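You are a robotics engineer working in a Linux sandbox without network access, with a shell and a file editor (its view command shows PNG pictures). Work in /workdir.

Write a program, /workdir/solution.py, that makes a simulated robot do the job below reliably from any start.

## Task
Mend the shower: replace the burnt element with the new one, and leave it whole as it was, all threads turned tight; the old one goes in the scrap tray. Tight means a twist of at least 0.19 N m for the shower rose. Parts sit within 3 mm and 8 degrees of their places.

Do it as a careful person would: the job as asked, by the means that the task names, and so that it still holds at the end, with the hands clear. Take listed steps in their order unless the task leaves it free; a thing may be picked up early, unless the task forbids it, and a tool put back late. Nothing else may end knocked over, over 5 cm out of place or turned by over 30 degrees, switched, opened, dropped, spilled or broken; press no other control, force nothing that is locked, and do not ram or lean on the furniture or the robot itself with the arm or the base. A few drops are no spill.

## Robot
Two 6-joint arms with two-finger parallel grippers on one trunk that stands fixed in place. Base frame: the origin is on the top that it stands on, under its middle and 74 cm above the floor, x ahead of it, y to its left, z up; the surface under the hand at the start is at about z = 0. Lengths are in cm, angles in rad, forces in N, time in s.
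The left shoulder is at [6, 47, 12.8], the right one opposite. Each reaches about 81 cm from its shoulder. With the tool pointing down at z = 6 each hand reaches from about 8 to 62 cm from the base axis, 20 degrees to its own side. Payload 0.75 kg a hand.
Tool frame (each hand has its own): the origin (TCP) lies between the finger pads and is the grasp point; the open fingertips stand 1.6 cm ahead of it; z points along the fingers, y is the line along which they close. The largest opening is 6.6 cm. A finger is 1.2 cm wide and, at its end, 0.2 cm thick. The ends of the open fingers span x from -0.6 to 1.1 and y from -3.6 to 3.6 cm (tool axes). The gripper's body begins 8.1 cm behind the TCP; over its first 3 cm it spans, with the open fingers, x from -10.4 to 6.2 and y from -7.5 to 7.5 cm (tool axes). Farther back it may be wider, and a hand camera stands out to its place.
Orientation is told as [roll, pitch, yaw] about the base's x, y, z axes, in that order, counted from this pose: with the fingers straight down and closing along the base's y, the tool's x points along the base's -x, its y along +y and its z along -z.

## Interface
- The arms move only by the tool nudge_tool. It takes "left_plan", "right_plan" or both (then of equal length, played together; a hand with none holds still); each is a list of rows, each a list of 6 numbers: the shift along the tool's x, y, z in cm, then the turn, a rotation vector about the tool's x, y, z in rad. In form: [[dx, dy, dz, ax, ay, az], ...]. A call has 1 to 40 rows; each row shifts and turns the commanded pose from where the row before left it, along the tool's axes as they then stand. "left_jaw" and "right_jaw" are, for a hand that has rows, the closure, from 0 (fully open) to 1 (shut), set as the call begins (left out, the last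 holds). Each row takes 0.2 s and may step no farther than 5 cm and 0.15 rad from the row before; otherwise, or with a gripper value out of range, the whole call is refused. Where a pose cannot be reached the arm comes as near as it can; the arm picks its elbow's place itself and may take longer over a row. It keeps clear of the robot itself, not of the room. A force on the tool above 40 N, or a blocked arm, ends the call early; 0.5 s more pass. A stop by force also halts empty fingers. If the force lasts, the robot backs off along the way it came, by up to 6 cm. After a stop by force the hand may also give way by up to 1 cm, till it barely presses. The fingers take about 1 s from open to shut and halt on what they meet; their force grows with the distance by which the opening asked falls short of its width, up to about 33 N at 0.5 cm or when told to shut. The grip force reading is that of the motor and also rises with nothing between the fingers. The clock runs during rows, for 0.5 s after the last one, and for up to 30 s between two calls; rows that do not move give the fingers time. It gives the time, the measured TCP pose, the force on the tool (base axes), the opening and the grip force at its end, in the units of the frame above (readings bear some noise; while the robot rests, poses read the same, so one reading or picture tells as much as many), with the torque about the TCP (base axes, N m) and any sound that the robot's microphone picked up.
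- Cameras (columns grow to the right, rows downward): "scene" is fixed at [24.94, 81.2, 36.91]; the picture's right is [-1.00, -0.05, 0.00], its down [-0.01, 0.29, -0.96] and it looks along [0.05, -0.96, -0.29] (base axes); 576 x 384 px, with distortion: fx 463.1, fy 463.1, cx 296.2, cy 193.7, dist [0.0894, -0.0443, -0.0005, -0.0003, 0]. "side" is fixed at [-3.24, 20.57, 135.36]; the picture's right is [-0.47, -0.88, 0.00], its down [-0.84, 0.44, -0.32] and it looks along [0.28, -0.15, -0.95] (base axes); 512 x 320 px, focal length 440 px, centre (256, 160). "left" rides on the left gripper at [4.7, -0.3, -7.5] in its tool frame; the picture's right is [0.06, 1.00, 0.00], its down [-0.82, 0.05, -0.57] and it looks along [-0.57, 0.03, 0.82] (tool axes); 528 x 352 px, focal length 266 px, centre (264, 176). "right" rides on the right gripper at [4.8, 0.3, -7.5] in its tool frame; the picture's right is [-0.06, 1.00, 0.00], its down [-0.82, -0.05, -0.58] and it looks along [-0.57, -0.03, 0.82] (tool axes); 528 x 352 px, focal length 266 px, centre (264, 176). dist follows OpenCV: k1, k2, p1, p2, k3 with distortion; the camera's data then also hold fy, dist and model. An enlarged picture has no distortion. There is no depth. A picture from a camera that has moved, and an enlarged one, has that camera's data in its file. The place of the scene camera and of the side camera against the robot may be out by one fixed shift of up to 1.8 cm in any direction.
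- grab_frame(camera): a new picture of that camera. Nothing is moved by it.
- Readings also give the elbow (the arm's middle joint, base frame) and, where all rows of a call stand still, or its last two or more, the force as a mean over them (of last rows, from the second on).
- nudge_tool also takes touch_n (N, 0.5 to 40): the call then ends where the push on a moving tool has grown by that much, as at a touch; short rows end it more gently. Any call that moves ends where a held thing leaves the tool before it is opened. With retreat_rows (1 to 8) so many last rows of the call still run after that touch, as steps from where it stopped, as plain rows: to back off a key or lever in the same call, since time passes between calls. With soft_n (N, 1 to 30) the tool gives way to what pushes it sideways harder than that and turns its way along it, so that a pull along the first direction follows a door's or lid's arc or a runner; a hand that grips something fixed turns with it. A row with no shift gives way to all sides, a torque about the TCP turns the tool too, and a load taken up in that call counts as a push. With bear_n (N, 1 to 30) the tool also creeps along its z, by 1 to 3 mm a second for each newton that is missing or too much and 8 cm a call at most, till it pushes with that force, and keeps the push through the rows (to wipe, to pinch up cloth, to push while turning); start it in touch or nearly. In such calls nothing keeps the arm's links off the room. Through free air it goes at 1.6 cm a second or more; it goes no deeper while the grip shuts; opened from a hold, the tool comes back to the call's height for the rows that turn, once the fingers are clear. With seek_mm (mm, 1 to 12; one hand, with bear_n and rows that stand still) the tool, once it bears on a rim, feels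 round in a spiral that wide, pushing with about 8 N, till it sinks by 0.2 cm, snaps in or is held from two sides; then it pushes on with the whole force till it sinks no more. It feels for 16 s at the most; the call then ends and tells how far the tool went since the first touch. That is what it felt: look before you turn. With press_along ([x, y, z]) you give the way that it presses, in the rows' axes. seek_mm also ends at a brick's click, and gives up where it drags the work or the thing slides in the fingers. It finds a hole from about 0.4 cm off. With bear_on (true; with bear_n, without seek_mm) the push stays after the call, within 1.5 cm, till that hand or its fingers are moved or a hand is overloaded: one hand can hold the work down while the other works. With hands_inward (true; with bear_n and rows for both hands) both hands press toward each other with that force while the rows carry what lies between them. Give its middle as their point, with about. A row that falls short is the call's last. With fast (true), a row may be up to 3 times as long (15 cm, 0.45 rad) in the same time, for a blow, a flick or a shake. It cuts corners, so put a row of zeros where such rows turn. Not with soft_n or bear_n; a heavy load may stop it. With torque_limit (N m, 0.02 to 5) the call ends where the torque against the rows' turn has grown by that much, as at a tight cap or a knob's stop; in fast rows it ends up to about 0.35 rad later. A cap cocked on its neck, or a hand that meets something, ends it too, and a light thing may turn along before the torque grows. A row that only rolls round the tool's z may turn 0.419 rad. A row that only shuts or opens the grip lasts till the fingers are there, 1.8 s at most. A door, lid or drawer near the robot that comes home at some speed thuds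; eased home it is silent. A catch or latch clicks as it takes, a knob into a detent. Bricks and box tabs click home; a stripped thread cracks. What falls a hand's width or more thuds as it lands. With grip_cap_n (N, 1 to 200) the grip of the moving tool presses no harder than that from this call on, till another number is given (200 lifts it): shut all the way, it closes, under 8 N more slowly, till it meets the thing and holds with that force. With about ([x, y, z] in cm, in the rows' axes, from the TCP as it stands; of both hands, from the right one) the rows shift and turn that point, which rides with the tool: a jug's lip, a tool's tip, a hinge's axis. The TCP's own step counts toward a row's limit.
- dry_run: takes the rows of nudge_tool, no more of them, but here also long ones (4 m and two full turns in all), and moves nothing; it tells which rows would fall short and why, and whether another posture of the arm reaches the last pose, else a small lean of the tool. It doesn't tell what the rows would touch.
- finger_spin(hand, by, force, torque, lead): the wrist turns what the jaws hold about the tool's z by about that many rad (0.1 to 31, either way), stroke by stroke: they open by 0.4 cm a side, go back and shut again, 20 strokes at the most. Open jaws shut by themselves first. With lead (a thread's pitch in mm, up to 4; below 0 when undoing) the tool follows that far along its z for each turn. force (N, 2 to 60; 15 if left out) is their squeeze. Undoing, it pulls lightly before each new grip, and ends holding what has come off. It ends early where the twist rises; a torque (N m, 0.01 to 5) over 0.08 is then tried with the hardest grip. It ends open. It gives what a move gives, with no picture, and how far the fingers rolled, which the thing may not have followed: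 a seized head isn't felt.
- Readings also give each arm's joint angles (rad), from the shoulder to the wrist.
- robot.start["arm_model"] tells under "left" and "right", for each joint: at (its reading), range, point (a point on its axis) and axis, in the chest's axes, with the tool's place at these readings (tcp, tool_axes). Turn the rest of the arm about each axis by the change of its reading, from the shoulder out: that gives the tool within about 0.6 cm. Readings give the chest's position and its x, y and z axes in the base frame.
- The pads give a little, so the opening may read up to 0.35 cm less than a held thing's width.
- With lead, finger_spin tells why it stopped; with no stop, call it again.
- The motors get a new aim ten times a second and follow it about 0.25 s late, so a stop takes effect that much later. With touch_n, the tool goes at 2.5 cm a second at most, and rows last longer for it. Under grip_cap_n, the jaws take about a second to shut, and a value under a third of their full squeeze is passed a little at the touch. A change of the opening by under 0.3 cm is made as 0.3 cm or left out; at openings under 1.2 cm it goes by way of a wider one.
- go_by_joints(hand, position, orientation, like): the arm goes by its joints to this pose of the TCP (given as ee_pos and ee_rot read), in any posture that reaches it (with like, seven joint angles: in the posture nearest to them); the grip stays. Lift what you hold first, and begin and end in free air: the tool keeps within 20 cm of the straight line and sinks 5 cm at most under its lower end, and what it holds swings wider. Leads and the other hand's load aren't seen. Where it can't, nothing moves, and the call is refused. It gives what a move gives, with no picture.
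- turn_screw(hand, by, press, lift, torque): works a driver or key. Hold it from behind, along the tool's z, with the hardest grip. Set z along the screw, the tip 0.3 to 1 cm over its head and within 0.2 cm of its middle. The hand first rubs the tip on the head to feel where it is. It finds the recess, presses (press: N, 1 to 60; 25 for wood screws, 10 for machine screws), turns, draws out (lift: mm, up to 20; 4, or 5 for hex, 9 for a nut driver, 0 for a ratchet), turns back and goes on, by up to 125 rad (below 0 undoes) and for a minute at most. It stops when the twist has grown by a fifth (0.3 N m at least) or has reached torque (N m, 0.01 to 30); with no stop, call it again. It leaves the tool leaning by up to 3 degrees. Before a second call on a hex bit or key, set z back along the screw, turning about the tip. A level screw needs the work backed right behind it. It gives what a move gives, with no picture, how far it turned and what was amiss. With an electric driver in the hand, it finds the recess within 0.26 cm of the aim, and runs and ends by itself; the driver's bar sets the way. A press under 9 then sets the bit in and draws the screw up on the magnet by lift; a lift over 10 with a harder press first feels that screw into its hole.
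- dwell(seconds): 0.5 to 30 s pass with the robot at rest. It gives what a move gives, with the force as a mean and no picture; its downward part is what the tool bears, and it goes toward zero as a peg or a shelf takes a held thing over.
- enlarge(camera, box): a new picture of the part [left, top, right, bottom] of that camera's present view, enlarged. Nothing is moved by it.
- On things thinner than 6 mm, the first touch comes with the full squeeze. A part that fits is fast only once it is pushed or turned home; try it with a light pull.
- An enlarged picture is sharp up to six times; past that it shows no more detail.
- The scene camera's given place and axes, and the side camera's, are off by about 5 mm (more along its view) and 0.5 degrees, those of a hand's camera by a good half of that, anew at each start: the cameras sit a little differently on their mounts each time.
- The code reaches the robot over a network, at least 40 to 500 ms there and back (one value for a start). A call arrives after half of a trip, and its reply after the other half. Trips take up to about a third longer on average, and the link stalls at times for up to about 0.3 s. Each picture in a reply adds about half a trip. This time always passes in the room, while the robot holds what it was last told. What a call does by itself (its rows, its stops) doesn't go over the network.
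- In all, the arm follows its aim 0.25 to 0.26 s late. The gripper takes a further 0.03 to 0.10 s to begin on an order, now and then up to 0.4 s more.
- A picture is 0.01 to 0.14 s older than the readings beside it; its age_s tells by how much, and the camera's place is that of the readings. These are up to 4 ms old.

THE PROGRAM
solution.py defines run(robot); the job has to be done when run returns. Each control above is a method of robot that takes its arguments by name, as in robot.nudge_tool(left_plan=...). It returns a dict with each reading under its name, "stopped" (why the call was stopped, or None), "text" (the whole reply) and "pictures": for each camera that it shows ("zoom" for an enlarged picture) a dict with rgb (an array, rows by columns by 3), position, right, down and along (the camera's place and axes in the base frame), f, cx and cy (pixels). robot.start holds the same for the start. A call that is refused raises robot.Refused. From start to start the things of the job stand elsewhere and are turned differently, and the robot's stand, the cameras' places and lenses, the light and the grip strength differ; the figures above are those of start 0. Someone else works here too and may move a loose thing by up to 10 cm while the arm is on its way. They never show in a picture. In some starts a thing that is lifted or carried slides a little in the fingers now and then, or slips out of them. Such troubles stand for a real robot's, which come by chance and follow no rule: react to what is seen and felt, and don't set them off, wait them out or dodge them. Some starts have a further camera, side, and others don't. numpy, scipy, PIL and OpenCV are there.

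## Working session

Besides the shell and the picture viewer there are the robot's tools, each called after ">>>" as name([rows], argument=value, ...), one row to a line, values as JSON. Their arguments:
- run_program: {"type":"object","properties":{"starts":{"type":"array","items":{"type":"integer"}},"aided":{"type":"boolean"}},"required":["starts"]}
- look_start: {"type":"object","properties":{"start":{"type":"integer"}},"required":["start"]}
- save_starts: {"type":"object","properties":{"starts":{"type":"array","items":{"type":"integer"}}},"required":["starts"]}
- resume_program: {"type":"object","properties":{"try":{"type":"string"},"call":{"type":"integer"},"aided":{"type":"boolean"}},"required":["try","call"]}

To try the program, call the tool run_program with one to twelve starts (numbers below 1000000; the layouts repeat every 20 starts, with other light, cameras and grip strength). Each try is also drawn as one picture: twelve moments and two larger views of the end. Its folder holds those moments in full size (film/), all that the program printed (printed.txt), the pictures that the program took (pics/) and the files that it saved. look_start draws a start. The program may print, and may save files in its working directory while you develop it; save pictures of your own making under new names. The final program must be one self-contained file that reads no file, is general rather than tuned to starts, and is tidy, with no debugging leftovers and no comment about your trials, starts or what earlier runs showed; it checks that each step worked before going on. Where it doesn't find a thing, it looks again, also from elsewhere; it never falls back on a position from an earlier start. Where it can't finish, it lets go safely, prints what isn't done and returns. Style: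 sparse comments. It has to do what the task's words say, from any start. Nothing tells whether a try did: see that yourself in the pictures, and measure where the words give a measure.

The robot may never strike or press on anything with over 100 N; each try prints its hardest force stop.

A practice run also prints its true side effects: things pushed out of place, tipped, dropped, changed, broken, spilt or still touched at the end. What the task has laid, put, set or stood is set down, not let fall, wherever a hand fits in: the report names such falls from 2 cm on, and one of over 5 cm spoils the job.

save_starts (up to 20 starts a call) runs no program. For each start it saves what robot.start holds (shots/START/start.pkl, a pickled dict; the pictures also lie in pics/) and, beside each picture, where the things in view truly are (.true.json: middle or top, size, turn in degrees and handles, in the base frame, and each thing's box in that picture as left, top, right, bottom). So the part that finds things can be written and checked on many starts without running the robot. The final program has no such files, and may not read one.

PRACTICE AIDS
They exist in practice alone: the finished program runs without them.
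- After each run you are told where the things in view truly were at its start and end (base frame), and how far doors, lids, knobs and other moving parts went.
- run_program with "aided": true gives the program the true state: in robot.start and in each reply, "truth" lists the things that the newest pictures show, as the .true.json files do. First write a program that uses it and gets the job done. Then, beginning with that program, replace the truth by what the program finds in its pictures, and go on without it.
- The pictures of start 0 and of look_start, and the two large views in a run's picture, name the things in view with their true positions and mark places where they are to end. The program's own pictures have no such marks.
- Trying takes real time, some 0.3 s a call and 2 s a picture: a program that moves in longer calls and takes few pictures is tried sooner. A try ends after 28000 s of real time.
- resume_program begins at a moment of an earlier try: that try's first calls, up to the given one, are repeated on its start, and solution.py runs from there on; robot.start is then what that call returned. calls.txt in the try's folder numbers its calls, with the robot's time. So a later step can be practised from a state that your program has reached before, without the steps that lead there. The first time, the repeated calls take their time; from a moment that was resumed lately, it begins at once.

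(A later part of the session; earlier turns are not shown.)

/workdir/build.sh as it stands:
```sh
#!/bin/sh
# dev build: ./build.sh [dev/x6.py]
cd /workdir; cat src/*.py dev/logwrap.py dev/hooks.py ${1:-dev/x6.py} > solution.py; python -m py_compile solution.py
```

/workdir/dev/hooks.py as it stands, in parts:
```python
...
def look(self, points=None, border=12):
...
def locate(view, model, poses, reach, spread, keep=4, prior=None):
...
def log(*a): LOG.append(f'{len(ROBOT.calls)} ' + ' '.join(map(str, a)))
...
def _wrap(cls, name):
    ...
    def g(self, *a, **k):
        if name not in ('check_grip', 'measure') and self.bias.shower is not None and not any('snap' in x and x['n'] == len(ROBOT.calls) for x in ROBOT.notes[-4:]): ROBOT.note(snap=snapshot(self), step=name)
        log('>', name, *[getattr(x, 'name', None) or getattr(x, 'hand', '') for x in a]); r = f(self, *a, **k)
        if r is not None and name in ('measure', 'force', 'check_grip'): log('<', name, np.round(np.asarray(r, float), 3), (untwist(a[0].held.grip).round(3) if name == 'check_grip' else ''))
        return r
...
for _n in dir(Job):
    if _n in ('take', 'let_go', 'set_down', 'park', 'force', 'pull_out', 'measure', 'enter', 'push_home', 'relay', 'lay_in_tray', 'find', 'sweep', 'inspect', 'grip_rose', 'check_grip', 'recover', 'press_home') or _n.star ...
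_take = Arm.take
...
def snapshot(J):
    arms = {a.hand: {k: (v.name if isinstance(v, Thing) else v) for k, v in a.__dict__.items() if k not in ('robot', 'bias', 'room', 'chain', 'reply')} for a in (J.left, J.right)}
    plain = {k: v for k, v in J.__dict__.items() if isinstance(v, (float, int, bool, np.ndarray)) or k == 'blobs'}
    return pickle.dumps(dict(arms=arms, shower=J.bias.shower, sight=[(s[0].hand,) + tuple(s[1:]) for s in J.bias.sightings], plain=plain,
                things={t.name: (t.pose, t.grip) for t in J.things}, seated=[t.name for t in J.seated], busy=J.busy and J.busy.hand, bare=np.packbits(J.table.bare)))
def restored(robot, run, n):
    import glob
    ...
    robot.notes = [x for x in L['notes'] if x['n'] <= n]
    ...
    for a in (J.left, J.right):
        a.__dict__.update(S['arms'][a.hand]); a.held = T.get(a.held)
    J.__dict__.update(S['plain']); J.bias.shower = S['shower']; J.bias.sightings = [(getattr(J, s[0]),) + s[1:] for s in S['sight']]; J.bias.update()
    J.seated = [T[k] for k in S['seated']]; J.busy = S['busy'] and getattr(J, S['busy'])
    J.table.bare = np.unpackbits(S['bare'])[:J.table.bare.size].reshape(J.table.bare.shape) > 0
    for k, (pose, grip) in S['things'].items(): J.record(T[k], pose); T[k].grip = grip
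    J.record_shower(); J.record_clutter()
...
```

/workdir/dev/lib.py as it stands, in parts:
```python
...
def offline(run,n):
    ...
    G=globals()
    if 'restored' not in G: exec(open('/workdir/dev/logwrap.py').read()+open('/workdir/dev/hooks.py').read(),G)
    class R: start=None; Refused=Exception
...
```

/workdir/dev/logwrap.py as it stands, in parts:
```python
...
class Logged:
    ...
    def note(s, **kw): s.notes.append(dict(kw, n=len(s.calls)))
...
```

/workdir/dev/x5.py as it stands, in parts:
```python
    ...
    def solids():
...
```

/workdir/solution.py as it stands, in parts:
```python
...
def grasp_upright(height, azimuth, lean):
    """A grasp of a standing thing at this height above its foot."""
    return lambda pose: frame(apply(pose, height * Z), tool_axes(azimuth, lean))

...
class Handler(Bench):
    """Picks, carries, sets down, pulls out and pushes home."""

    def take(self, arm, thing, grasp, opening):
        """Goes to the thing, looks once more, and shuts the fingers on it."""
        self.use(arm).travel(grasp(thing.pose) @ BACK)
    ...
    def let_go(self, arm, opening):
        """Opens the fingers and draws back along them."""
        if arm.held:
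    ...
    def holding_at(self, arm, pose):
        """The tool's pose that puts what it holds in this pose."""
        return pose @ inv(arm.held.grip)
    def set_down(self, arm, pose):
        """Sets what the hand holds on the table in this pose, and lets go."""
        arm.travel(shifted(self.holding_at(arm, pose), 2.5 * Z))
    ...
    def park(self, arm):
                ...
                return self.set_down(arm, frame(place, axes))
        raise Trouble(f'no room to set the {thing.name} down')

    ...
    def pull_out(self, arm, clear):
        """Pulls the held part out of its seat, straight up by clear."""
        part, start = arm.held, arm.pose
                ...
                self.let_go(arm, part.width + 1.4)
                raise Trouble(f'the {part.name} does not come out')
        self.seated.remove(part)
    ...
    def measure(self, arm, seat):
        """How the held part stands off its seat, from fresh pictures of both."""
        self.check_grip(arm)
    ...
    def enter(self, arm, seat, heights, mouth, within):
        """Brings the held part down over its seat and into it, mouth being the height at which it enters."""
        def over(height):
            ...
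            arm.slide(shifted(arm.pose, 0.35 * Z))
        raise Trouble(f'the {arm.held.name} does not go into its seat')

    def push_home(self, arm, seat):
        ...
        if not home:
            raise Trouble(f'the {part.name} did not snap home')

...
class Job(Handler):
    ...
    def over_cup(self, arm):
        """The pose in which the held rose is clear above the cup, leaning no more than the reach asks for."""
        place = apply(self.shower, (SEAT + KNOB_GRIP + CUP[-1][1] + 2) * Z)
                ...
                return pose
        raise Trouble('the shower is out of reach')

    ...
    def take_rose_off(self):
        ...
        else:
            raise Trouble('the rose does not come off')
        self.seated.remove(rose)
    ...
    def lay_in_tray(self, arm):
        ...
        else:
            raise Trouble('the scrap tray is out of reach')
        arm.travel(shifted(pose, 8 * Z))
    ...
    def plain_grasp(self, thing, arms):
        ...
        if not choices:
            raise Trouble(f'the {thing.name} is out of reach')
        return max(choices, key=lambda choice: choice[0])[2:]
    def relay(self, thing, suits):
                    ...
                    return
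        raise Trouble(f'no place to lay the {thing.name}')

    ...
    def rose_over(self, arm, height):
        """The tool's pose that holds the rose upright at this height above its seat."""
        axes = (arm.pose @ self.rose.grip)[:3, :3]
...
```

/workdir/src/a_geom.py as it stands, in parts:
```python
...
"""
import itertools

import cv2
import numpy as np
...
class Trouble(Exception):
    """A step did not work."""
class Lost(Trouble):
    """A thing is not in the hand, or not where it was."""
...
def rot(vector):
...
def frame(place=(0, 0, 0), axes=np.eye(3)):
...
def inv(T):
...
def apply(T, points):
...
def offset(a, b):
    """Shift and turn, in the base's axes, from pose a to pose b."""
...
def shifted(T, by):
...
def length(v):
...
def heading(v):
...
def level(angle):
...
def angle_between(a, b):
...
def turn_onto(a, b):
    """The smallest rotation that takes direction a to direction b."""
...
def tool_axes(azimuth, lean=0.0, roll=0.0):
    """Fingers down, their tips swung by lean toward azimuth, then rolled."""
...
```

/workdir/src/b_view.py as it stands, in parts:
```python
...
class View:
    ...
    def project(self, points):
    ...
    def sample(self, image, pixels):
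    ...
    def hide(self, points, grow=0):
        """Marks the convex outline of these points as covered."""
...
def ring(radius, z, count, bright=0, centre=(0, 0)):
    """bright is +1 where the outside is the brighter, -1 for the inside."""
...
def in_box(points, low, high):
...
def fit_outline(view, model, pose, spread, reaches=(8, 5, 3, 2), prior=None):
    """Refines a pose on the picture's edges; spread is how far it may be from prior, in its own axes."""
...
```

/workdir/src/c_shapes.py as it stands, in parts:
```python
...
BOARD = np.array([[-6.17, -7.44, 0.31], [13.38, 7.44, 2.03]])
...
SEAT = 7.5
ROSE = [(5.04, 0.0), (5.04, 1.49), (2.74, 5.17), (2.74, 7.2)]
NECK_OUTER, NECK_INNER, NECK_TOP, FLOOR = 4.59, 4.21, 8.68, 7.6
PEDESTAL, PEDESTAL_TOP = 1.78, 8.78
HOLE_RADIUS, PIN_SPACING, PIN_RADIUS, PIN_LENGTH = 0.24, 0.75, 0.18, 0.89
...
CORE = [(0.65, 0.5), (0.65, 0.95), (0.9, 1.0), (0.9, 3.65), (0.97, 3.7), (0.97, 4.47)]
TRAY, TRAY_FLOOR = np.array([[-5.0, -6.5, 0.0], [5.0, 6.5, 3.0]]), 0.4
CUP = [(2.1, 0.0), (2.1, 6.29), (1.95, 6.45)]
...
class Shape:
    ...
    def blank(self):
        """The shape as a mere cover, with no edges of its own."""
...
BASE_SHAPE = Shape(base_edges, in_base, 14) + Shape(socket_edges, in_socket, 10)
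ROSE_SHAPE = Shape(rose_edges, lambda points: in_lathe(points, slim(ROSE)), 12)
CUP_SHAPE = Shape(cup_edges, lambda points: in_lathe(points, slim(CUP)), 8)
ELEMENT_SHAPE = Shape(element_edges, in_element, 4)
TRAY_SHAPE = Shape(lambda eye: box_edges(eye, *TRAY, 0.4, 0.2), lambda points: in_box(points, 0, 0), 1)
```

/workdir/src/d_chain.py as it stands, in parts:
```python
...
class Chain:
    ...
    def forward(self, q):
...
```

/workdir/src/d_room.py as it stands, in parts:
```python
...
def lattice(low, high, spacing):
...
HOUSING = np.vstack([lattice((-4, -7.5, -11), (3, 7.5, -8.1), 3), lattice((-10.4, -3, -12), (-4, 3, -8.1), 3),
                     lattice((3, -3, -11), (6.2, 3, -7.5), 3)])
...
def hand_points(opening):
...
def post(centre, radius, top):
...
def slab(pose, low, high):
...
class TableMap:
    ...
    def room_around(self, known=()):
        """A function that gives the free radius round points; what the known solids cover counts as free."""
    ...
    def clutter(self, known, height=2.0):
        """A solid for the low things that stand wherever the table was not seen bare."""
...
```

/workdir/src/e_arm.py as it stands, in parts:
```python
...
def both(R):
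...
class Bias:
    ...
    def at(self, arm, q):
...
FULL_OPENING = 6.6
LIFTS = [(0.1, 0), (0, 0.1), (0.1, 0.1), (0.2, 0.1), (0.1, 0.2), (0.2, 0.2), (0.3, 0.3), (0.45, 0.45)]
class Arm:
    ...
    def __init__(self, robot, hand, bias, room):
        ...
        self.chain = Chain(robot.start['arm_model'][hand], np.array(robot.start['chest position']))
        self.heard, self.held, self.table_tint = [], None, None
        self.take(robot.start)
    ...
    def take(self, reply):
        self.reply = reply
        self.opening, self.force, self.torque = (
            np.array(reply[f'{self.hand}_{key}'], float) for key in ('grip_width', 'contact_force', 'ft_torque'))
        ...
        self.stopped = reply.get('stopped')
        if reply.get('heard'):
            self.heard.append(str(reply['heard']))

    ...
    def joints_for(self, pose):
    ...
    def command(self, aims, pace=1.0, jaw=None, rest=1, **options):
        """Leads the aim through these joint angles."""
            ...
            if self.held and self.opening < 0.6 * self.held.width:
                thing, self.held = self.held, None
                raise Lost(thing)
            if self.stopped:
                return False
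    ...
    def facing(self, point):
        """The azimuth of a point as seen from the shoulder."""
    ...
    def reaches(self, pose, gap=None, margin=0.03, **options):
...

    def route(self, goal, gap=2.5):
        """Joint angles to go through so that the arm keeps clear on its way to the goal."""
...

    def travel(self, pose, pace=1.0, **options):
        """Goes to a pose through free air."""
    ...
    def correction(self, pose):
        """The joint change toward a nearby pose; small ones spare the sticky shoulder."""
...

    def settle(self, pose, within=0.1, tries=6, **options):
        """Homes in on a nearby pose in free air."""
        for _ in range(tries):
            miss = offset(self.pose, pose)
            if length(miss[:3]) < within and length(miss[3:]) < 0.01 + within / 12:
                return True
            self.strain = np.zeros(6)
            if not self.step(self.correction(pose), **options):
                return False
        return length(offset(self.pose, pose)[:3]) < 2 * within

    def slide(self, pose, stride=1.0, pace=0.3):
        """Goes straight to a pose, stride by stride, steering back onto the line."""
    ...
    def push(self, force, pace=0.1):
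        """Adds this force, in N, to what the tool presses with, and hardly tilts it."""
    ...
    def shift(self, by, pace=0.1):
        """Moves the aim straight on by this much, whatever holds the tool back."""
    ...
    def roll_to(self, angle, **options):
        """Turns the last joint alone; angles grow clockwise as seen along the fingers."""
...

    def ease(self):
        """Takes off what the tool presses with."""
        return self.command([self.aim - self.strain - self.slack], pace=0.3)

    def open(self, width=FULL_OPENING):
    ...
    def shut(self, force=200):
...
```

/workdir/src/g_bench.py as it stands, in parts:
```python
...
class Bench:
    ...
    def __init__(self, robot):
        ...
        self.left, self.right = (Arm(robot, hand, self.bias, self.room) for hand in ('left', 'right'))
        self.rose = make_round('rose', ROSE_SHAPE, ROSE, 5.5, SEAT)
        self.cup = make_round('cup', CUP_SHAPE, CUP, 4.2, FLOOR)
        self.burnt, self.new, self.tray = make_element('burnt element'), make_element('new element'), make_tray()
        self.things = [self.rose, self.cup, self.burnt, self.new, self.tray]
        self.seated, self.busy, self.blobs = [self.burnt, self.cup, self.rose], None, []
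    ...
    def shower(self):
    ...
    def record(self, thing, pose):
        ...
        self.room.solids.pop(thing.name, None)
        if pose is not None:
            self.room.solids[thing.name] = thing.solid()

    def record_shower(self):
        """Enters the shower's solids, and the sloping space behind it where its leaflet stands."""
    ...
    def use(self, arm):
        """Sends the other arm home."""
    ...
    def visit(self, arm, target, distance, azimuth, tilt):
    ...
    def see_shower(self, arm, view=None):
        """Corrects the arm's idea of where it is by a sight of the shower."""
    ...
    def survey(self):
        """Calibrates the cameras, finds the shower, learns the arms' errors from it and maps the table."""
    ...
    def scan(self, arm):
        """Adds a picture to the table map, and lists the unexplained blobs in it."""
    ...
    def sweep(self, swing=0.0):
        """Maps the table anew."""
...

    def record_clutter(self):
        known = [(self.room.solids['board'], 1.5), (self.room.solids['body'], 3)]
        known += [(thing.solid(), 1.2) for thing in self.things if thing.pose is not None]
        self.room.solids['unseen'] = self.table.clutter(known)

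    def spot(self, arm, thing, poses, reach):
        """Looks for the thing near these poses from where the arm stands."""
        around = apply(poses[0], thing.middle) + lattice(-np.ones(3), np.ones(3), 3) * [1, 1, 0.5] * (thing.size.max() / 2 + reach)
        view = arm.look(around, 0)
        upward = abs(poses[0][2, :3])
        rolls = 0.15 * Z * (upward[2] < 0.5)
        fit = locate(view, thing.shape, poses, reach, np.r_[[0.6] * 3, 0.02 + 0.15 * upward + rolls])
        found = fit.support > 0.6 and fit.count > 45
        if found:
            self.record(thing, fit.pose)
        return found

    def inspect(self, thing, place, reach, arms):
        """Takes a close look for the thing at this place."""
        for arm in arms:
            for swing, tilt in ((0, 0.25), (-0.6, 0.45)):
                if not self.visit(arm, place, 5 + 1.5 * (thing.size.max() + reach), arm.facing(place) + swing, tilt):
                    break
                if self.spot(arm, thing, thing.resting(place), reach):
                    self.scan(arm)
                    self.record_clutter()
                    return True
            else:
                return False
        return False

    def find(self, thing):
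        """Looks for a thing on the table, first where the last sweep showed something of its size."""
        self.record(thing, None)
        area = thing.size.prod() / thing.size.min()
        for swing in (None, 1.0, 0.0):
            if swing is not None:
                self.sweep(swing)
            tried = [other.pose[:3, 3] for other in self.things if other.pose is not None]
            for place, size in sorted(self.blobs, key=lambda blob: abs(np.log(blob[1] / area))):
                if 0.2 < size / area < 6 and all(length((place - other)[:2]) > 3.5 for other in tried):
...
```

```bash
cd /workdir; cat > src/f_things.py <<'E'


# ---------------------------------------------------------------- the loose things

class Thing:
    """pose is its place in the room, grip its place in the tool that holds it, seat its place in the shower.

    rests are groups of poses in which it may lie on a top; it is gripped where it is width wide, hold above its foot.
    """

    def __init__(self, name, shape, corners, points, rests, width=0.0, hold=0.0, seat=0.0, pale=None):
        self.name, self.shape, self.points, self.rests, self.pale = name, shape, points, rests, pale
        self.low, self.high = np.array(corners, float)
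        self.middle, self.size = (self.low + self.high) / 2, self.high - self.low
        self.width, self.hold, self.seat = width, hold, frame(Z * seat)
        self.round = self.size[0] == self.size[1]
        self.pose = self.grip = self.last_seen = None
        self.done = False

    @property
    def upright(self):
        return self.pose[2, 2] > 0.8

    def resting(self, place, height=0.0):
        """Its rests with its middle over this place, on a top of this height."""
        return [[shifted(rest, (place - apply(rest, self.middle)) * [1, 1, 0] + height * Z) for rest in group]
                for group in self.rests]

    def solid(self):
        if self.round and self.upright:
            return post(self.pose[:3, 3], self.high[0], self.pose[2, 3] + self.high[2])
        return slab(self.pose, self.low, self.high)

    def looks_right(self, view, pose):
        """Tells the white foot of the new element from the black one of the burnt."""
        foot = view.project(apply(pose, lattice((-0.3, -1.1, 0.15), (0.3, 1.1, 0.45), 0.3)))
        return self.pale in (None, bool(np.median(view.sample(view.rgb, foot)) > 80))


def lying(height, count, dip=0.0):
    """Poses on the side, the foot's middle at this height and the top dipped by an angle."""
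    turns = np.arange(count) * 2 * np.pi / count
    return [frame(Z * height, rot(Z * turn) @ rot(-Y * (np.pi / 2 + dip))) for turn in turns]


def make_element(name, pale):
    corners = (-0.95, -1.3, -PIN_LENGTH), (0.95, 1.3, CORE[-1][1])
    return Thing(name, ELEMENT_SHAPE, corners, lattice(*corners, 3), [lying(0.95, 40)], 1.9, 2.5, PEDESTAL_TOP, pale)


def make_round(name, shape, profile, hold, seat):
    (radius, rim), (narrow, top) = profile[1], profile[-1]
    width, dip = 2 * profile[-2][0], np.arctan2(radius - profile[-2][0], top - rim)
    rests = [[np.eye(4)], lying(radius * np.cos(dip) + rim * np.sin(dip), 24, dip)]
    points = np.vstack([ring(r, z, 12)[:, :3] for r, z in profile])
    return Thing(name, shape, ((-radius, -radius, 0), (radius, radius, top)), points, rests, width, hold, seat)


def make_tray():
    turns = [frame(axes=rot(Z * turn)) for turn in np.arange(18) * np.pi / 18]
    return Thing('scrap tray', TRAY_SHAPE, TRAY, lattice(*TRAY, 3), [turns])
E
python - <<'E'
def sub(p,a,b,n=1):
    s=open(p).read(); assert a in s,(p,a); open(p,'w').write(s.replace(a,b) if n==0 else s.replace(a,b,n))
sub('src/f_things.py',"    (radius, rim), (narrow, top) = profile[1], profile[-1]\n    width, dip = 2 * profile[-2][0], np.arctan2(radius - profile[-2][0], top - rim)","    (radius, rim), narrow, top = profile[1], profile[-2][0], profile[-1][1]\n    dip = np.arctan2(radius - narrow, top - rim)")
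sub('src/f_things.py',"points, rests, width, hold, seat)\n\n\ndef make_tray","points, rests, 2 * narrow, hold, seat)\n\n\ndef make_tray")
e='src/e_arm.py'
sub(e,"self.heard, self.held, self.table_tint = [], None, None","self.sound, self.held, self.table_tint = None, None, None")
sub(e,"""        if reply.get('heard'):
            self.heard.append(str(reply['heard']))""","""        self.sound = ([self.sound] + re.findall('snap|pop', str(reply.get('heard'))))[-1]""")
sub(e,"        self.reply = reply\n","")
sub('src/a_geom.py',"import itertools\n","import itertools\nimport re\n")
sub(e,"""                thing, self.held = self.held, None
                raise Lost(thing)""","""                thing, self.held = self.held, None
                thing.last_seen = apply(self.pose @ thing.grip, thing.middle)
                raise Lost(thing)""")
s=open(e).read(); a=s.index("    def route(self"); b=s.index("    def travel(self")
s=s[:a]+'''    def route(self, goal):
        """Joint angles to go through so that the arm keeps clear on its way to the goal."""
        ends = [(self.chain.forward(q)[:3, 3], self.gap(q) - 0.3) for q in (self.q, goal)]

        def clear(a, b, gap):
            for q in np.linspace(a, b, int(np.abs((b - a) * [30, 30, 25, 12, 12, 6]).max()) + 3)[1:]:
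                place = self.chain.forward(q)[:3, 3]
                wanted = min(gap, *(has + 0.15 * length(place - end) for end, has in ends))
                if self.chain.margin(q) < -0.05 or self.gap(q) < wanted:
                    return False
            return True

        def raised(q, by):
            return q - by * np.array([0, 1, 0, 0, 0, 0])

        start, chance = self.q, np.random.default_rng(0)
        ways = [[]] + [[raised(start, a), raised(goal, b)] for a, b in LIFTS]
        for k in range(60):
            between = start + (goal - start) * chance.choice([0, 0.5, 1], 6) + chance.normal(0, 0.005 * k, 6)
            ways.append([raised(start, 0.15), raised(between, 0.25), raised(goal, 0.15)])
        for gap, way in itertools.product((2.5, 1.2, 0.3), ways):
            if all(clear(a, b, gap) for a, b in zip([start] + way, way + [goal])):
                return way + [goal]
        raise Trouble(f'no clear way for the {self.hand} arm')

'''+s[b:]
open(e,'w').write(s)
sub(e,"""        \"\"\"Homes in on a nearby pose in free air.\"\"\"
        for _ in range(tries):
            miss = offset(self.pose, pose)
            if length(miss[:3]) < within and length(miss[3:]) < 0.01 + within / 12:
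                return True
            self.strain = np.zeros(6)
            if not self.step(self.correction(pose), **options):
                return False
        return length(offset(self.pose, pose)[:3]) < 2 * within
""","""        \"\"\"Homes in on a nearby pose in free air; its height matters less.\"\"\"
        for _ in range(tries):
            miss = offset(self.pose, pose)
            if length(miss[:3] * [1, 1, 0.45]) < within and length(miss[3:]) < 0.02 + within / 12:
                return
            self.strain = np.zeros(6)
            if not self.step(self.correction(pose)):
                return
""")
sub(e,"def settle(self, pose, within=0.1, tries=6, **options):","def settle(self, pose, within, tries):")
sub(e,'''    def ease(self):
        """Takes off what the tool presses with."""
        return self.command([self.aim - self.strain - self.slack], pace=0.3)''','''    def ease(self, share=1.0):
        """Takes off what the tool presses with, or a share of it."""
        return self.command([self.aim - share * (self.strain + self.slack)], pace=0.3)''')

g='src/g_bench.py'
s=open(g).read()
s=s.replace("""        self.rose = make_round('rose', ROSE_SHAPE, ROSE, 5.5, SEAT)
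        self.cup = make_round('cup', CUP_SHAPE, CUP, 4.2, FLOOR)
        self.burnt, self.new, self.tray = make_element('burnt element'), make_element('new element'), make_tray()
""","""        self.rose = make_round('rose', ROSE_SHAPE, ROSE, 6.9, SEAT)
        self.cup = make_round('cup', CUP_SHAPE, CUP, 4.6, FLOOR)
        self.burnt, self.new = make_element('burnt element', False), make_element('new element', True)
        self.tray = make_tray()
""")
s=s.replace("""        if pose is not None:
            self.room.solids[thing.name] = thing.solid()
""","""        if pose is not None:
            self.room.solids[thing.name] = thing.solid()
            thing.last_seen = apply(pose, thing.middle)
""")
s=s.replace("""        if pose is not None:
            arm.travel(pose)
        return pose is not None
""","""        if pose is not None:
            arm.travel(pose)
        return pose is not None
""")
a=s.index("    def record_clutter(self)")
s=s[:a]+'''    def record_clutter(self):
        known = [(self.room.solids['board'], 1.5), (self.room.solids['body'], 3)]
        known += [(thing.solid(), 1.2) for thing in self.things if thing.pose is not None]
        self.room.solids['unseen'] = self.table.clutter(known)

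    def over_shower(self, place, rim=0.0):
        return length(apply(inv(self.shower), place)[:2]) < NECK_OUTER + rim

    def perches(self, thing, place):
        """Groups of poses in which the thing may have come to rest near this place."""
        if place[2] > SEAT:
            seat, across = shifted(self.shower @ thing.seat, 0.5 * Z), thing.resting(place, NECK_TOP)[-1]
            tipped = [[pose @ frame(thing.middle, rot(Y * tip)) @ frame(-thing.middle) for pose in across[::2]]
                      for tip in (0.3, -0.3)]
            return [[seat], across] + tipped
        tops = [0.0] + [BOARD[1, 2]] * bool(self.room.solids['board'](place[None])[0] < 2 and thing is not self.tray)
        return [group for top in tops for group in thing.resting(place, top)]

    def spot(self, arm, thing, groups, reach):
        """Looks for the thing near these groups of poses from where the arm stands."""
        span = lattice(-np.ones(3), np.ones(3), 3) * [1, 1, 0.5] * (thing.size.max() / 2 + reach)
        view, fits = arm.look(apply(groups[0][0], thing.middle) + span, 0), []
        if arm.held:
            view.hide(apply(arm.pose @ arm.held.grip, arm.held.points), 3)
        for poses in groups:
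            upward, level_top = abs(poses[0][2, :3]), poses[0][2, 3] < SEAT - 2
            turns = (0.02 if level_top else 0.15) + 0.15 * upward + 0.15 * Z * (upward[2] < 0.5)
            fits.append(locate(view, thing.shape, poses, reach, np.r_[[0.6] * 3, turns]))
        fits = [fit for fit in fits if fit.support > 0.6 and fit.count > 45 and thing.looks_right(view, fit.pose)]
        if fits:
            self.record(thing, max(fits, key=lambda fit: fit.support).pose)
        return bool(fits)

    def inspect(self, thing, place, reach, arms=None):
        """Takes a close look for the thing at this place."""
        for arm in arms or sorted((self.left, self.right), key=lambda arm: length(place - arm.chain.shoulder)):
            for swing, tilt in ((0, 0.25), (-0.6, 0.45)):
                if not self.visit(arm, place, 5 + 1.5 * (thing.size.max() + reach), arm.facing(place) + swing, tilt):
                    break
                if self.spot(arm, thing, self.perches(thing, place), reach):
                    self.scan(arm)
                    self.record_clutter()
                    return True
            else:
                return False
        return False

    def likely_places(self, thing):
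        """Places to look for a thing, with how far it may be from them: the likeliest first."""
        area, top = thing.size.prod() / thing.size.min(), apply(self.shower, (NECK_TOP + 1) * Z)
        if thing.last_seen is not None:
            if self.over_shower(thing.last_seen, 2):
                yield top, 3
            else:
                yield thing.last_seen * [1, 1, 0] + Z, 5
        for swing in (0.0, 1.0):
            if swing or thing.last_seen is not None:
                self.sweep(swing)
            tried = [other.pose[:3, 3] for other in self.things if other.pose is not None]
            for place, size in sorted(self.blobs, key=lambda blob: abs(np.log(blob[1] / area))):
                if 0.2 < size / area < 6 and all(length((place - other)[:2]) > 3.5 for other in tried):
                    tried.append(place)
                    yield place, 2 + abs(size - area) ** 0.5 / 2
        if self.tray.pose is not None:
            yield self.tray.pose[:3, 3] + Z, 4
        for place in apply(self.shower, lattice((-6, -7, 3), (10, 7, 3), 12)[::2]):
            yield place, 4.5
        yield top, 3

    def find(self, thing):
        """Finds a thing whose place is not known, or no longer."""
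        self.record(thing, None)
        if thing.last_seen is not None:
            self.room.solids['astray'] = post(thing.last_seen, 14, thing.size.max())
        found = any(self.inspect(thing, place, reach) for place, reach in self.likely_places(thing))
        self.room.solids.pop('astray', None)
        if not found:
            raise Trouble(f'the {thing.name} was not found')
'''
open(g,'w').write(s)
E
cat > src/h_job.py <<'E'


# ---------------------------------------------------------------- handling

BACK = frame(-4.5 * Z)
CUP_LEAN, PULL_LEAN, PICK_LEAN = 0.35, 0.87, 0.6
ELEMENT_TOP = PEDESTAL_TOP + CORE[-1][1]


def grasp_upright(height, azimuth, lean):
    """A grasp of a standing thing at this height above its foot."""
    return lambda pose: frame(apply(pose, height * Z), turn_onto(Z, pose[:3, 2]) @ tool_axes(azimuth, lean))


def grasp_lying(thing, lean, bank=0.0, flip=True, aside=0.0):
    """A grasp of a lying thing, leaning toward its foot, with the fingertips just above what it lies on."""
    def grasp(pose):
        foot = heading(-pose[:3, 2])
        axes = rot(level(foot) * bank) @ tool_axes(foot, lean, np.pi * flip)
        tips = hand_points(thing.width + 1.5)[len(HOUSING):] @ axes[2]
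        contact = apply(pose, min(thing.hold, thing.high[2] - 1) * Z) + aside * level(foot + np.pi / 2)
        return frame(contact + axes[:, 2] * min((0.23 - thing.width / 2 - tips.min()) / axes[2, 2], 0), axes)
    return grasp


class Handler(Bench):
    """Picks, carries, sets down, pulls out and pushes home."""

    def take(self, arm, thing, grasp, opening=FULL_OPENING):
        """Goes to the thing, looks once more, and shuts the fingers on it."""
        self.use(arm).travel(grasp(thing.pose) @ BACK)
        if thing in self.seated:
            self.see_shower(arm)
        elif not self.spot(arm, thing, [[thing.pose]], 1.5):
            raise Lost(thing)
        pose = grasp(thing.pose)
        if opening < FULL_OPENING:
            arm.open(opening)
        for stop, stride in ((pose @ frame(-2.2 * Z), 1.2), (pose, 0.8)):
            arm.slide(stop, stride)
            arm.settle(stop, 0.11, 4)
        self.shut_on(arm, thing)

    def shut_on(self, arm, thing):
        if not -0.5 < arm.shut() - thing.width < 0.25:
            self.let_go(arm, thing.width + 1.2)
            raise Lost(thing)
        thing.grip = inv(arm.pose) @ thing.pose
        thing.grip[1, 3] -= apply(thing.grip, thing.hold * Z)[1]
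        arm.held = thing
        self.record(thing, None)

    def loosen(self, arm, opening=FULL_OPENING):
        if arm.held:
            self.record(arm.held, arm.pose @ arm.held.grip)
        arm.held = None
        arm.open(opening)

    def let_go(self, arm, opening=FULL_OPENING):
        """Opens the fingers and draws back along them."""
        self.loosen(arm, opening)
        arm.slide(arm.pose @ BACK, 1.2)
        arm.open()

    def lift(self, arm, height):
        arm.slide(shifted(arm.pose, height * Z))
        self.check_grip(arm)

    def check_grip(self, arm):
        """Measures how the thing sits in the fingers, in which it may have slid or swung."""
        thing = arm.held
        view = arm.look(apply(arm.pose @ thing.grip, thing.points), 6)
        spread = [0.4] * 3 + [0.06, 0.06, 0.001 if thing.round else 0.1]
        fit = locate(view, thing.shape, [arm.pose @ thing.grip], 1.0, spread)
        if fit.support < 0.65:
            swung = [arm.pose @ frame(axes=rot(Y * swing)) @ thing.grip for swing in (0.15, -0.15, 0.35, -0.35)]
            other = locate(view, thing.shape, swung, 1.5, spread)
            fit = other if other.support > fit.support + 0.12 else fit
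        if fit.support > 0.5:
            thing.grip = inv(arm.pose) @ fit.pose
        return fit.support > 0.5

    def holding_at(self, arm, pose):
        """The tool's pose that puts what it holds in this pose."""
        return pose @ inv(arm.held.grip)

    def set_down(self, arm, pose):
        """Sets what the hand holds on the table in this pose, and lets go."""
        arm.travel(shifted(self.holding_at(arm, pose), 2.5 * Z))
        if arm.held.round:
            self.check_grip(arm)
        arm.slide(shifted(self.holding_at(arm, pose), -0.15 * Z), 0.9)
        self.let_go(arm, arm.held.width + 1.5)

    def free_places(self, near, least, roomy):
        """Places on the table with at least that much room round them, roomy ones not far from near first."""
        places = lattice((12, -46, 0), (50, 24, 0), 2)[::2]
        room = self.table.room_around()(places)
        for name in ['behind', 'body'] + [thing.name for thing in self.things if thing.pose is not None]:
            room = np.minimum(room, self.room.solids[name](places + Z))
        merit = np.minimum(room, roomy) - 0.2 * np.linalg.norm(places - near, axis=1)
        return [places[i] for i in np.argsort(-merit) if room[i] > least]

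    def park(self, arm):
        """Sets the held thing on a free spot beside the shower: the rose and the cup upright, an element flat."""
        thing = arm.held
        axes = (arm.pose @ thing.grip)[:3, :3]
        rest = frame(axes=turn_onto(axes[:, 2], Z) @ axes)
        if not thing.round:
            rest = frame(0.95 * Z, turn_onto(axes[:, 2], level(heading(axes[:, 2] + (arm.pose[:3, 0] - arm.pose[:3, 2]) / 4))) @ axes)
        for turn in (0, 0.8, -0.8, 1.6, -1.6, 3.1):
            for place in self.free_places(apply(self.shower, -20 * Y), thing.high[0] + 2, thing.high[0] + 7):
                pose = frame(place, rot(Z * turn)) @ rest
                if all(arm.reaches(shifted(self.holding_at(arm, pose), z * Z), 1, 0.3, but=['table']) for z in (0, 6)):
                    return self.set_down(arm, pose)
        raise Trouble(f'no room to set the {thing.name} down')

    def can_take(self, arm, thing, pose, gap, margin):
        clear = dict(opening=thing.width + 1.5, but=['table', 'left', 'right', thing.name])
        return arm.reaches(pose, gap, margin, **clear) and arm.reaches(pose @ BACK, gap, margin, **clear)

    def plain_grasp(self, thing):
        """The arm, grasp and opening that pick a lying thing with the most room."""
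        choices = []
        for arm, flip, lean, bank in itertools.product((self.right, self.left), (0, 1), (0, 0.2, -0.2, 0.4, -0.4),
                                                       (0, 0.2, -0.2)):
            if self.can_take(arm, thing, grasp_lying(thing, lean, bank, flip)(thing.pose), None, 0.05):
                for spare, aside in ((1.5, 0), (0.8, 0), (0.8, 0.25), (0.8, -0.25)):
                    grasp = grasp_lying(thing, lean, bank, flip, aside)
                    q = arm.joints_for(grasp(thing.pose))
                    gap = arm.gap(q, thing.width + spare, ['table', 'left', 'right', thing.name])
                    merit = (2 * min(gap, 0.8) + 2 * min(arm.chain.margin(q), 0.4) + 0.3 * (spare + (arm is self.right))
                             - 0.5 * abs(lean) - 2 * abs(bank) - 0.3 * abs(aside))
                    choices.append((merit, arm, grasp, thing.width + spare))
        if not choices:
            raise Trouble(f'the {thing.name} is out of reach')
        return max(choices, key=lambda choice: choice[0])[1:]

    def relay(self, thing, taker, lean):
        """Lays a lying thing where the taker can pick it with this lean, or else at all."""
        arm, grasp, opening = self.plain_grasp(thing)
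        middle, grip = apply(thing.pose, thing.middle), inv(grasp(thing.pose)) @ thing.pose
        flat = min(thing.resting(np.zeros(3))[-1], key=lambda rest: angle_between(rest[:3, 2], thing.pose[:3, 2]))
        flat = frame(flat[:3, 3], turn_onto(thing.pose[:3, 2], flat[:3, 2]) @ thing.pose[:3, :3])
        for wanted, margin in ((grasp_lying(thing, lean), 0.4), (grasp_lying(thing, 0), 0.2)):
            for place in self.free_places(middle, thing.size.max() / 2 + 2, 9):
                for turn in sorted(np.arange(-5, 7) * np.pi / 6, key=abs):
                    pose = frame(place, rot(Z * turn)) @ flat
                    if (self.can_take(taker, thing, wanted(pose), 2, margin)
                            and self.can_take(arm, thing, pose @ inv(grip), 1.5, 0.15)):
                        self.take(arm, thing, grasp, opening)
                        arm.slide(shifted(arm.pose, 3.5 * Z))
                        self.set_down(arm, pose)
                        if not self.inspect(thing, place + Z, 2, [arm]):
                            raise Lost(thing)
                        return
        raise Trouble(f'no place to lay the {thing.name}')

    def pick_lying(self, arm, thing, lean):
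        """Picks a lying thing with the fingers leaning toward its foot, after laying it to suit if need be."""
        grasp = grasp_lying(thing, lean)
        for _ in range(3):
            if self.can_take(arm, thing, grasp(thing.pose), 0.8, 0.12):
                self.take(arm, thing, grasp, thing.width + 1.5)
                return self.lift(arm, 4)
            self.relay(thing, arm, lean)
        raise Trouble(f'the {thing.name} cannot be picked up')

    def pull(self, arm, steps):
        """Pulls straight up, harder step by step; tells whether the hand rose."""
        start = arm.pose[2, 3]
        for _ in range(steps):
            going = arm.shift(0.35 * Z)
            if arm.pose[2, 3] > start + 0.55:
                return True
            if not going:
                break
        arm.ease()
        return False

    def force(self, arm, direction, done):
        """Presses harder step by step, with no sideways load, until done() holds."""
        for step, pace in ((3, 0.1), (6, 0.3), (14, 1.0)):
            for _ in range(int(33 / step)):
                if done() or not arm.push(direction * step, pace):
                    break
            if done():
                return True
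            arm.ease()
        return False

    def pull_out(self, arm, clear):
        """Pulls the held part out of its seat, straight up by clear."""
        part, start = arm.held, arm.pose
        if not (self.pull(arm, 9) or self.force(arm, Z, lambda: arm.pose[2, 3] > start[2, 3] + 0.7)):
            self.let_go(arm, part.width + 1.4)
            raise Trouble(f'the {part.name} does not come out')
        self.seated.remove(part)
        risen = arm.pose[2, 3] - start[2, 3]
        for height in (risen + 0.3, max(clear, risen + 0.6)):
            arm.slide(shifted(start, height * Z))
        self.check_grip(arm)

    def measure(self, arm, seat):
        """How the held part stands off its seat, from fresh pictures of both."""
        self.check_grip(arm)
        self.see_shower(arm, arm.look(apply(self.shower, ring(5.3, NECK_TOP, 16)[:, :3])))
        return offset(seat, arm.pose @ arm.held.grip)

    def enter(self, arm, seat, heights, mouth, within):
        """Brings the held part down over its seat and into it, mouth being the height at which it enters."""
        def over(height):
            return self.holding_at(arm, shifted(seat, height * Z))

        arm.travel(over(heights[0]))
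        for height in heights:
            arm.slide(over(height))
            self.measure(arm, seat)
        for _ in range(10):
            for _ in range(3):
                arm.settle(over(mouth + 0.22), 0.8 * within, 8)
                if length(self.measure(arm, seat)[:2]) < within:
                    break
            arm.slide(over(mouth - 0.5), 0.4)
            if self.measure(arm, seat)[2] < mouth - 0.25:
                arm.slide(over(0.15), 0.3)
                return
            arm.slide(shifted(arm.pose, 0.35 * Z))
        raise Trouble(f'the {arm.held.name} does not go into its seat')

    def fit(self, arm, seat, heights, mouth, within):
        """Puts the held part in its seat and pushes it home till it snaps."""
        part = arm.held
        arm.sound = None
        self.enter(arm, seat, heights, mouth, within)
        if arm.sound == 'pop' and self.seated:
            self.seated[-1].done = False
            raise Trouble(f'the {self.seated[-1].name} came loose')
        arm.sound = None
        self.force(arm, -Z, lambda: arm.sound == 'snap')
        arm.ease(0.6)
        off = self.measure(arm, seat)
        self.let_go(arm, part.width + 1.4)
        self.seated.append(part)
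        self.record_shower()
        part.done = arm.sound == 'snap' and abs(off[2]) < 0.3
        if not part.done:
            raise Trouble(f'the {part.name} did not snap home')


# ---------------------------------------------------------------- the job

STROKE, PITCH, TURNS, TIGHT = 2.7, 0.2, 3.05, 0.45


class Job(Handler):

    def over_cup(self, arm):
        """The pose in which the held rose is clear above the cup, leaning no more than the reach asks for."""
        place = apply(self.shower, (FLOOR + CUP[-1][1] + self.rose.hold + 2) * Z)
        for lean in (0, 0.1, 0.2, 0.3):
            pose = frame(place, tool_axes(arm.facing(place), lean))
            if arm.reaches(pose, margin=0.3):
                return pose
        raise Trouble('the shower is out of reach')

    def rose_over(self, arm, height):
        """The tool's pose that holds the rose upright at this height above its seat."""
        axes = (arm.pose @ self.rose.grip)[:3, :3]
        return self.holding_at(arm, frame(apply(self.shower, (SEAT + height) * Z), turn_onto(axes[:, 2], Z) @ axes))

    def grip_rose(self, arm, roll):
        """Rolls the open hand to this angle and takes the rose by its knob."""
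        rose = self.rose
        arm.roll_to(roll)
        self.record(rose, shifted(self.shower @ rose.seat, np.clip(self.undone, 0, TURNS) * PITCH * Z))
        arm.settle(frame(apply(rose.pose, rose.hold * Z), turn_onto(arm.pose[:3, 2], -Z) @ arm.pose[:3, :3]), 0.12, 5)
        self.shut_on(arm, rose)

    def turn_rose(self, arm, roll, **options):
        start = arm.roll
        free = arm.roll_to(roll, **options)
        self.undone -= (arm.roll - start) / (2 * np.pi)
        return free

    def take_rose_off(self):
        arm, rose = self.use(self.right), self.rose
        above = grasp_upright(rose.hold + self.undone * PITCH, arm.facing(rose.pose[:3, 3]), 0)(self.shower @ rose.seat)
        arm.travel(above @ frame(-3.5 * Z))
        self.see_shower(arm)
        arm.slide(above)
        self.see_shower(arm)
        for _ in range(8):
            self.grip_rose(arm, STROKE)
            self.turn_rose(arm, -STROKE)
            if self.undone > TURNS and self.pull(arm, 4):
                break
            arm.ease()
            self.loosen(arm)
        else:
            raise Trouble('the rose does not come off')
        self.seated.remove(rose)
        self.undone = TURNS
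        arm.slide(self.rose_over(arm, 3))
        arm.roll_to(0)
        self.check_grip(arm)
        arm.slide(self.over_cup(arm))
        self.park(arm)

    def cup_grasp(self):
        return grasp_upright(self.cup.hold, self.right.facing(self.shower[:3, 3]), CUP_LEAN)

    def take_cup_off(self):
        self.take(self.right, self.cup, self.cup_grasp())
        self.pull_out(self.right, ELEMENT_TOP - FLOOR + 1.5)
        self.park(self.right)

    def in_tray(self, thing):
        place = apply(inv(self.tray.pose) @ thing.pose, thing.middle)
        return bool(in_box(place, TRAY[0] + [1, 1, -1], TRAY[1] - [1, 1, 0]))

    def over_tray(self, arm):
        """The tool's pose that lays the held element on the tray's floor, as flat as the hand allows."""
        thing, place = arm.held, self.tray.pose[:3, 3]
        body = apply(thing.grip, lattice((-0.6, -1.3, -PIN_LENGTH), (0.6, 1.3, CORE[-1][1]), 9))
        lowest, middle = np.vstack([body, hand_points(3.3)[len(HOUSING):]]), apply(thing.grip, thing.middle)
        turns = [tool_axes(arm.facing(place) + swing, lean)
                 for swing in (0, 0.5, -0.5, 1, -1, 1.6, -1.6) for lean in (-0.45, -0.3, 0, 0.3)]
        poses = [frame([*(place - axes @ middle)[:2], TRAY_FLOOR + 0.1 - (lowest @ axes[2]).min()], axes) for axes in turns]
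        for pose in sorted(poses, key=lambda pose: round(apply(pose, middle)[2], 1)):
            if all(arm.reaches(shifted(pose, z * Z), 1, 0.1, but=['table', 'unseen', self.tray.name]) for z in (0, 8)):
                return pose
        raise Trouble('the scrap tray is out of reach')

    def check_tray(self, arm):
        if not self.inspect(self.tray, self.tray.last_seen, 2, [arm]):
            self.find(self.tray)

    def scrap_burnt(self):
        arm, burnt = self.left, self.burnt
        if self.tray.pose is None:
            self.find(self.tray)
        if burnt in self.seated:
            middle = apply(self.shower, 9 * Z)
            if self.visit(arm, middle, 20, arm.facing(middle), 1.1):
                self.see_shower(arm)
            self.take(arm, burnt, grasp_upright(burnt.hold + 0.5, arm.facing(middle), PULL_LEAN), 4.2)
            self.pull_out(arm, 3.5)
        elif not self.in_tray(burnt):
            self.pick_lying(arm, burnt, 0.3)
        if arm.held:
            self.check_tray(arm)
            self.check_grip(arm)
            pose = self.over_tray(arm)
            self.use(arm).travel(shifted(pose, 8 * Z))
            arm.slide(pose, 1.5)
            self.let_go(arm, 3.3)
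            self.check_tray(arm)
        burnt.done = self.in_tray(burnt)
        if not burnt.done:
            raise Lost(burnt)

    def fit_new(self):
        arm, new = self.right, self.new
        azimuth = heading(self.shower[:3, 0]) + np.pi * (self.shower[:3, 0] @ level(arm.facing(self.shower[:3, 3])) < 0)
        if new in self.seated:
            self.take(arm, new, grasp_upright(new.hold, azimuth, np.pi / 2 - PICK_LEAN), 3.4)
            self.pull_out(arm, 3.5)
        else:
            if new.pose is None:
                self.find(new)
            self.pick_lying(arm, new, PICK_LEAN)
        seats = [self.shower @ new.seat @ frame(axes=rot(Z * turn)) for turn in (0, np.pi)]
        seat = max(seats, key=lambda seat: self.holding_at(arm, seat)[:3, 2] @ level(azimuth))
        self.fit(arm, seat, (3.5, 1.8), PIN_LENGTH, 0.075)

    def stand_up(self, thing):
        if not thing.upright:
            self.pick_lying(self.right, thing, PICK_LEAN)
            self.park(self.right)

    def put_cup_back(self):
        arm, cup = self.right, self.cup
        self.stand_up(cup)
        self.take(arm, cup, self.cup_grasp())
        self.lift(arm, 3)
        self.fit(arm, self.shower @ cup.seat, (ELEMENT_TOP - FLOOR + 1.5, 4, 2.3), PEDESTAL_TOP - FLOOR, 0.1)

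    def start_thread(self, arm):
        """Lowers the held rose over the cup onto the thread."""
        arm.travel(self.over_cup(arm))
        self.check_grip(arm)
        arm.sound = None
        arm.slide(self.rose_over(arm, 3))
        self.check_grip(arm)
        self.see_shower(arm)
        arm.roll_to(-STROKE)
        arm.settle(self.rose_over(arm, 3), 0.15, 3)
        arm.slide(self.rose_over(arm, 1.5))
        self.check_grip(arm)
        arm.settle(self.rose_over(arm, 1.5), 0.11, 6)
        arm.slide(self.rose_over(arm, 0.7), 0.4)
        arm.push(-5 * Z)
        self.seated.append(self.rose)
        self.undone = TURNS

    def put_rose_back(self):
        arm, rose = self.right, self.rose
        self.stand_up(rose)
        self.take(arm, rose, grasp_upright(rose.hold, arm.facing(rose.pose[:3, 3]), 0))
        self.lift(arm, 3)
        self.start_thread(arm)
        while all(self.turn_rose(arm, roll, pace=0.6, torque_limit=0.2) and arm.torque[2] < 0.25 for roll in (0, STROKE)):
            arm.ease()
            self.loosen(arm)
            if self.undone < -2:
                self.undone = TURNS
                raise Trouble('the thread of the rose does not take')
            self.grip_rose(arm, -STROKE)
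        cocked = self.undone > 0.6
        for _ in range(0 if cocked else 25):
            arm.command([arm.aim + np.eye(6)[5] * 0.015 * arm.chain.roll_sense], rest=3)
            if arm.torque[2] > TIGHT:
                break
        tight = not cocked and arm.torque[2] > TIGHT
        self.let_go(arm)
        self.undone = max(self.undone, 0)
        self.record_shower()
        self.cup.done = arm.sound != 'pop'
        rose.done = tight and self.cup.done and self.rose_sits(arm)
        if not rose.done:
            raise Trouble('the rose is not tight on its seat')

    def rose_sits(self, arm):
        """Whether a picture shows the rose down on the shower's body."""
        middle = apply(self.shower, 8 * Z)
        for swing in (0, 0.5, -0.5):
            if self.visit(arm, middle, 24, arm.facing(middle) + swing, 1.0):
                view = arm.look()
                self.see_shower(arm, view)
                base = fit_outline(view, BASE_SHAPE + ROSE_SHAPE.blank().at(self.rose.seat), self.shower, [0.1] * 3 + [0.005] * 3)
                rose = locate(view, ROSE_SHAPE, [base.pose @ self.rose.seat], 1, [0.1, 0.1, 0.5, 0.05, 0.05, 0.001])
                off = offset(base.pose @ self.rose.seat, rose.pose)
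                print('rose off', off, base.support, rose.support)
                if rose.support > 0.6 and abs(off[2]) < 0.3 and length(off[3:5]) < 0.08:
                    return True
        return False

    def next_step(self):
        """What is to do next, as the things stand: a description and the method."""
        for part, step in ((self.rose, self.take_rose_off), (self.cup, self.take_cup_off)):
            if part in self.seated and not part.done:
                return step
        steps = ((self.burnt, self.scrap_burnt), (self.new, self.fit_new),
                 (self.cup, self.put_cup_back), (self.rose, self.put_rose_back))
        return next((step for part, step in steps if not part.done), None)

    def free_hands(self):
        for arm in (self.left, self.right):
            if arm.held in self.seated:
                self.let_go(arm, arm.held.width + 1.4)
                self.record_shower()
            elif arm.held:
                if self.over_shower(arm.pose[:3, 3], 3):
                    arm.slide(shifted(arm.pose, 6 * Z))
                self.park(arm)
            elif arm.opening < FULL_OPENING - 0.3:
                self.let_go(arm, 0)

    def regain(self, thing):
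        """Finds a lost thing; one that stands in the shower counts as seated, though not fast."""
        if thing in self.seated:
            self.seated.remove(thing)
        self.find(thing)
        if thing.upright and self.over_shower(thing.pose[:3, 3], -2):
            self.seated.append(thing)

    def mend(self):
        self.undone, lost = 0.0, None
        self.survey()
        for troubles_left in range(9, -1, -1):
            try:
                self.free_hands()
                if lost:
                    self.regain(lost)
                    lost = None
                while self.next_step():
                    self.next_step()()
                return self.rest(self.right)
            except Trouble as trouble:
                print('trouble:', trouble, len(self.right.robot.calls))
                lost = getattr(trouble, 'thing', lost)
                if not troubles_left:
                    raise
E
cat > dev/x6.py <<'E'
def explore(robot):
    J=Job(robot)
    try: J.mend()
    except Trouble as t:
        print('GAVE UP', len(robot.calls), t); robot.note(snap=snapshot(J), step='trouble')
E
python - <<'E'
def sub(p,a,b,n=1):
    s=open(p).read(); assert a in s,(p,a); open(p,'w').write(s.replace(a,b) if n==0 else s.replace(a,b,n))
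h='/workdir/dev/hooks.py'
sub(h,"'recover', 'press_home')","'regain', 'free_hands', 'fit', 'pull', 'pick_lying', 'start_thread', 'check_tray', 'stand_up', 'rose_sits')")
sub(h,"name in ('measure', 'force', 'check_grip')","name in ('measure', 'force', 'check_grip', 'pull', 'inspect')")
sub(h,"things={t.name: (t.pose, t.grip) for t in J.things}","things={t.name: (t.pose, t.grip, t.last_seen, t.done) for t in J.things}")
sub(h,"for k, (pose, grip) in S['things'].items(): J.record(T[k], pose); T[k].grip = grip","for k, v in S['things'].items():\n        J.record(T[k], v[0]); T[k].grip = v[1]\n        if len(v) > 2: T[k].last_seen, T[k].done = v[2:]")
sub(h,"a.held = T.get(a.held)","a.held = T.get(a.held); a.sound = getattr(a, 'sound', None)")
E
./build.sh
```

```text
(no output)
```

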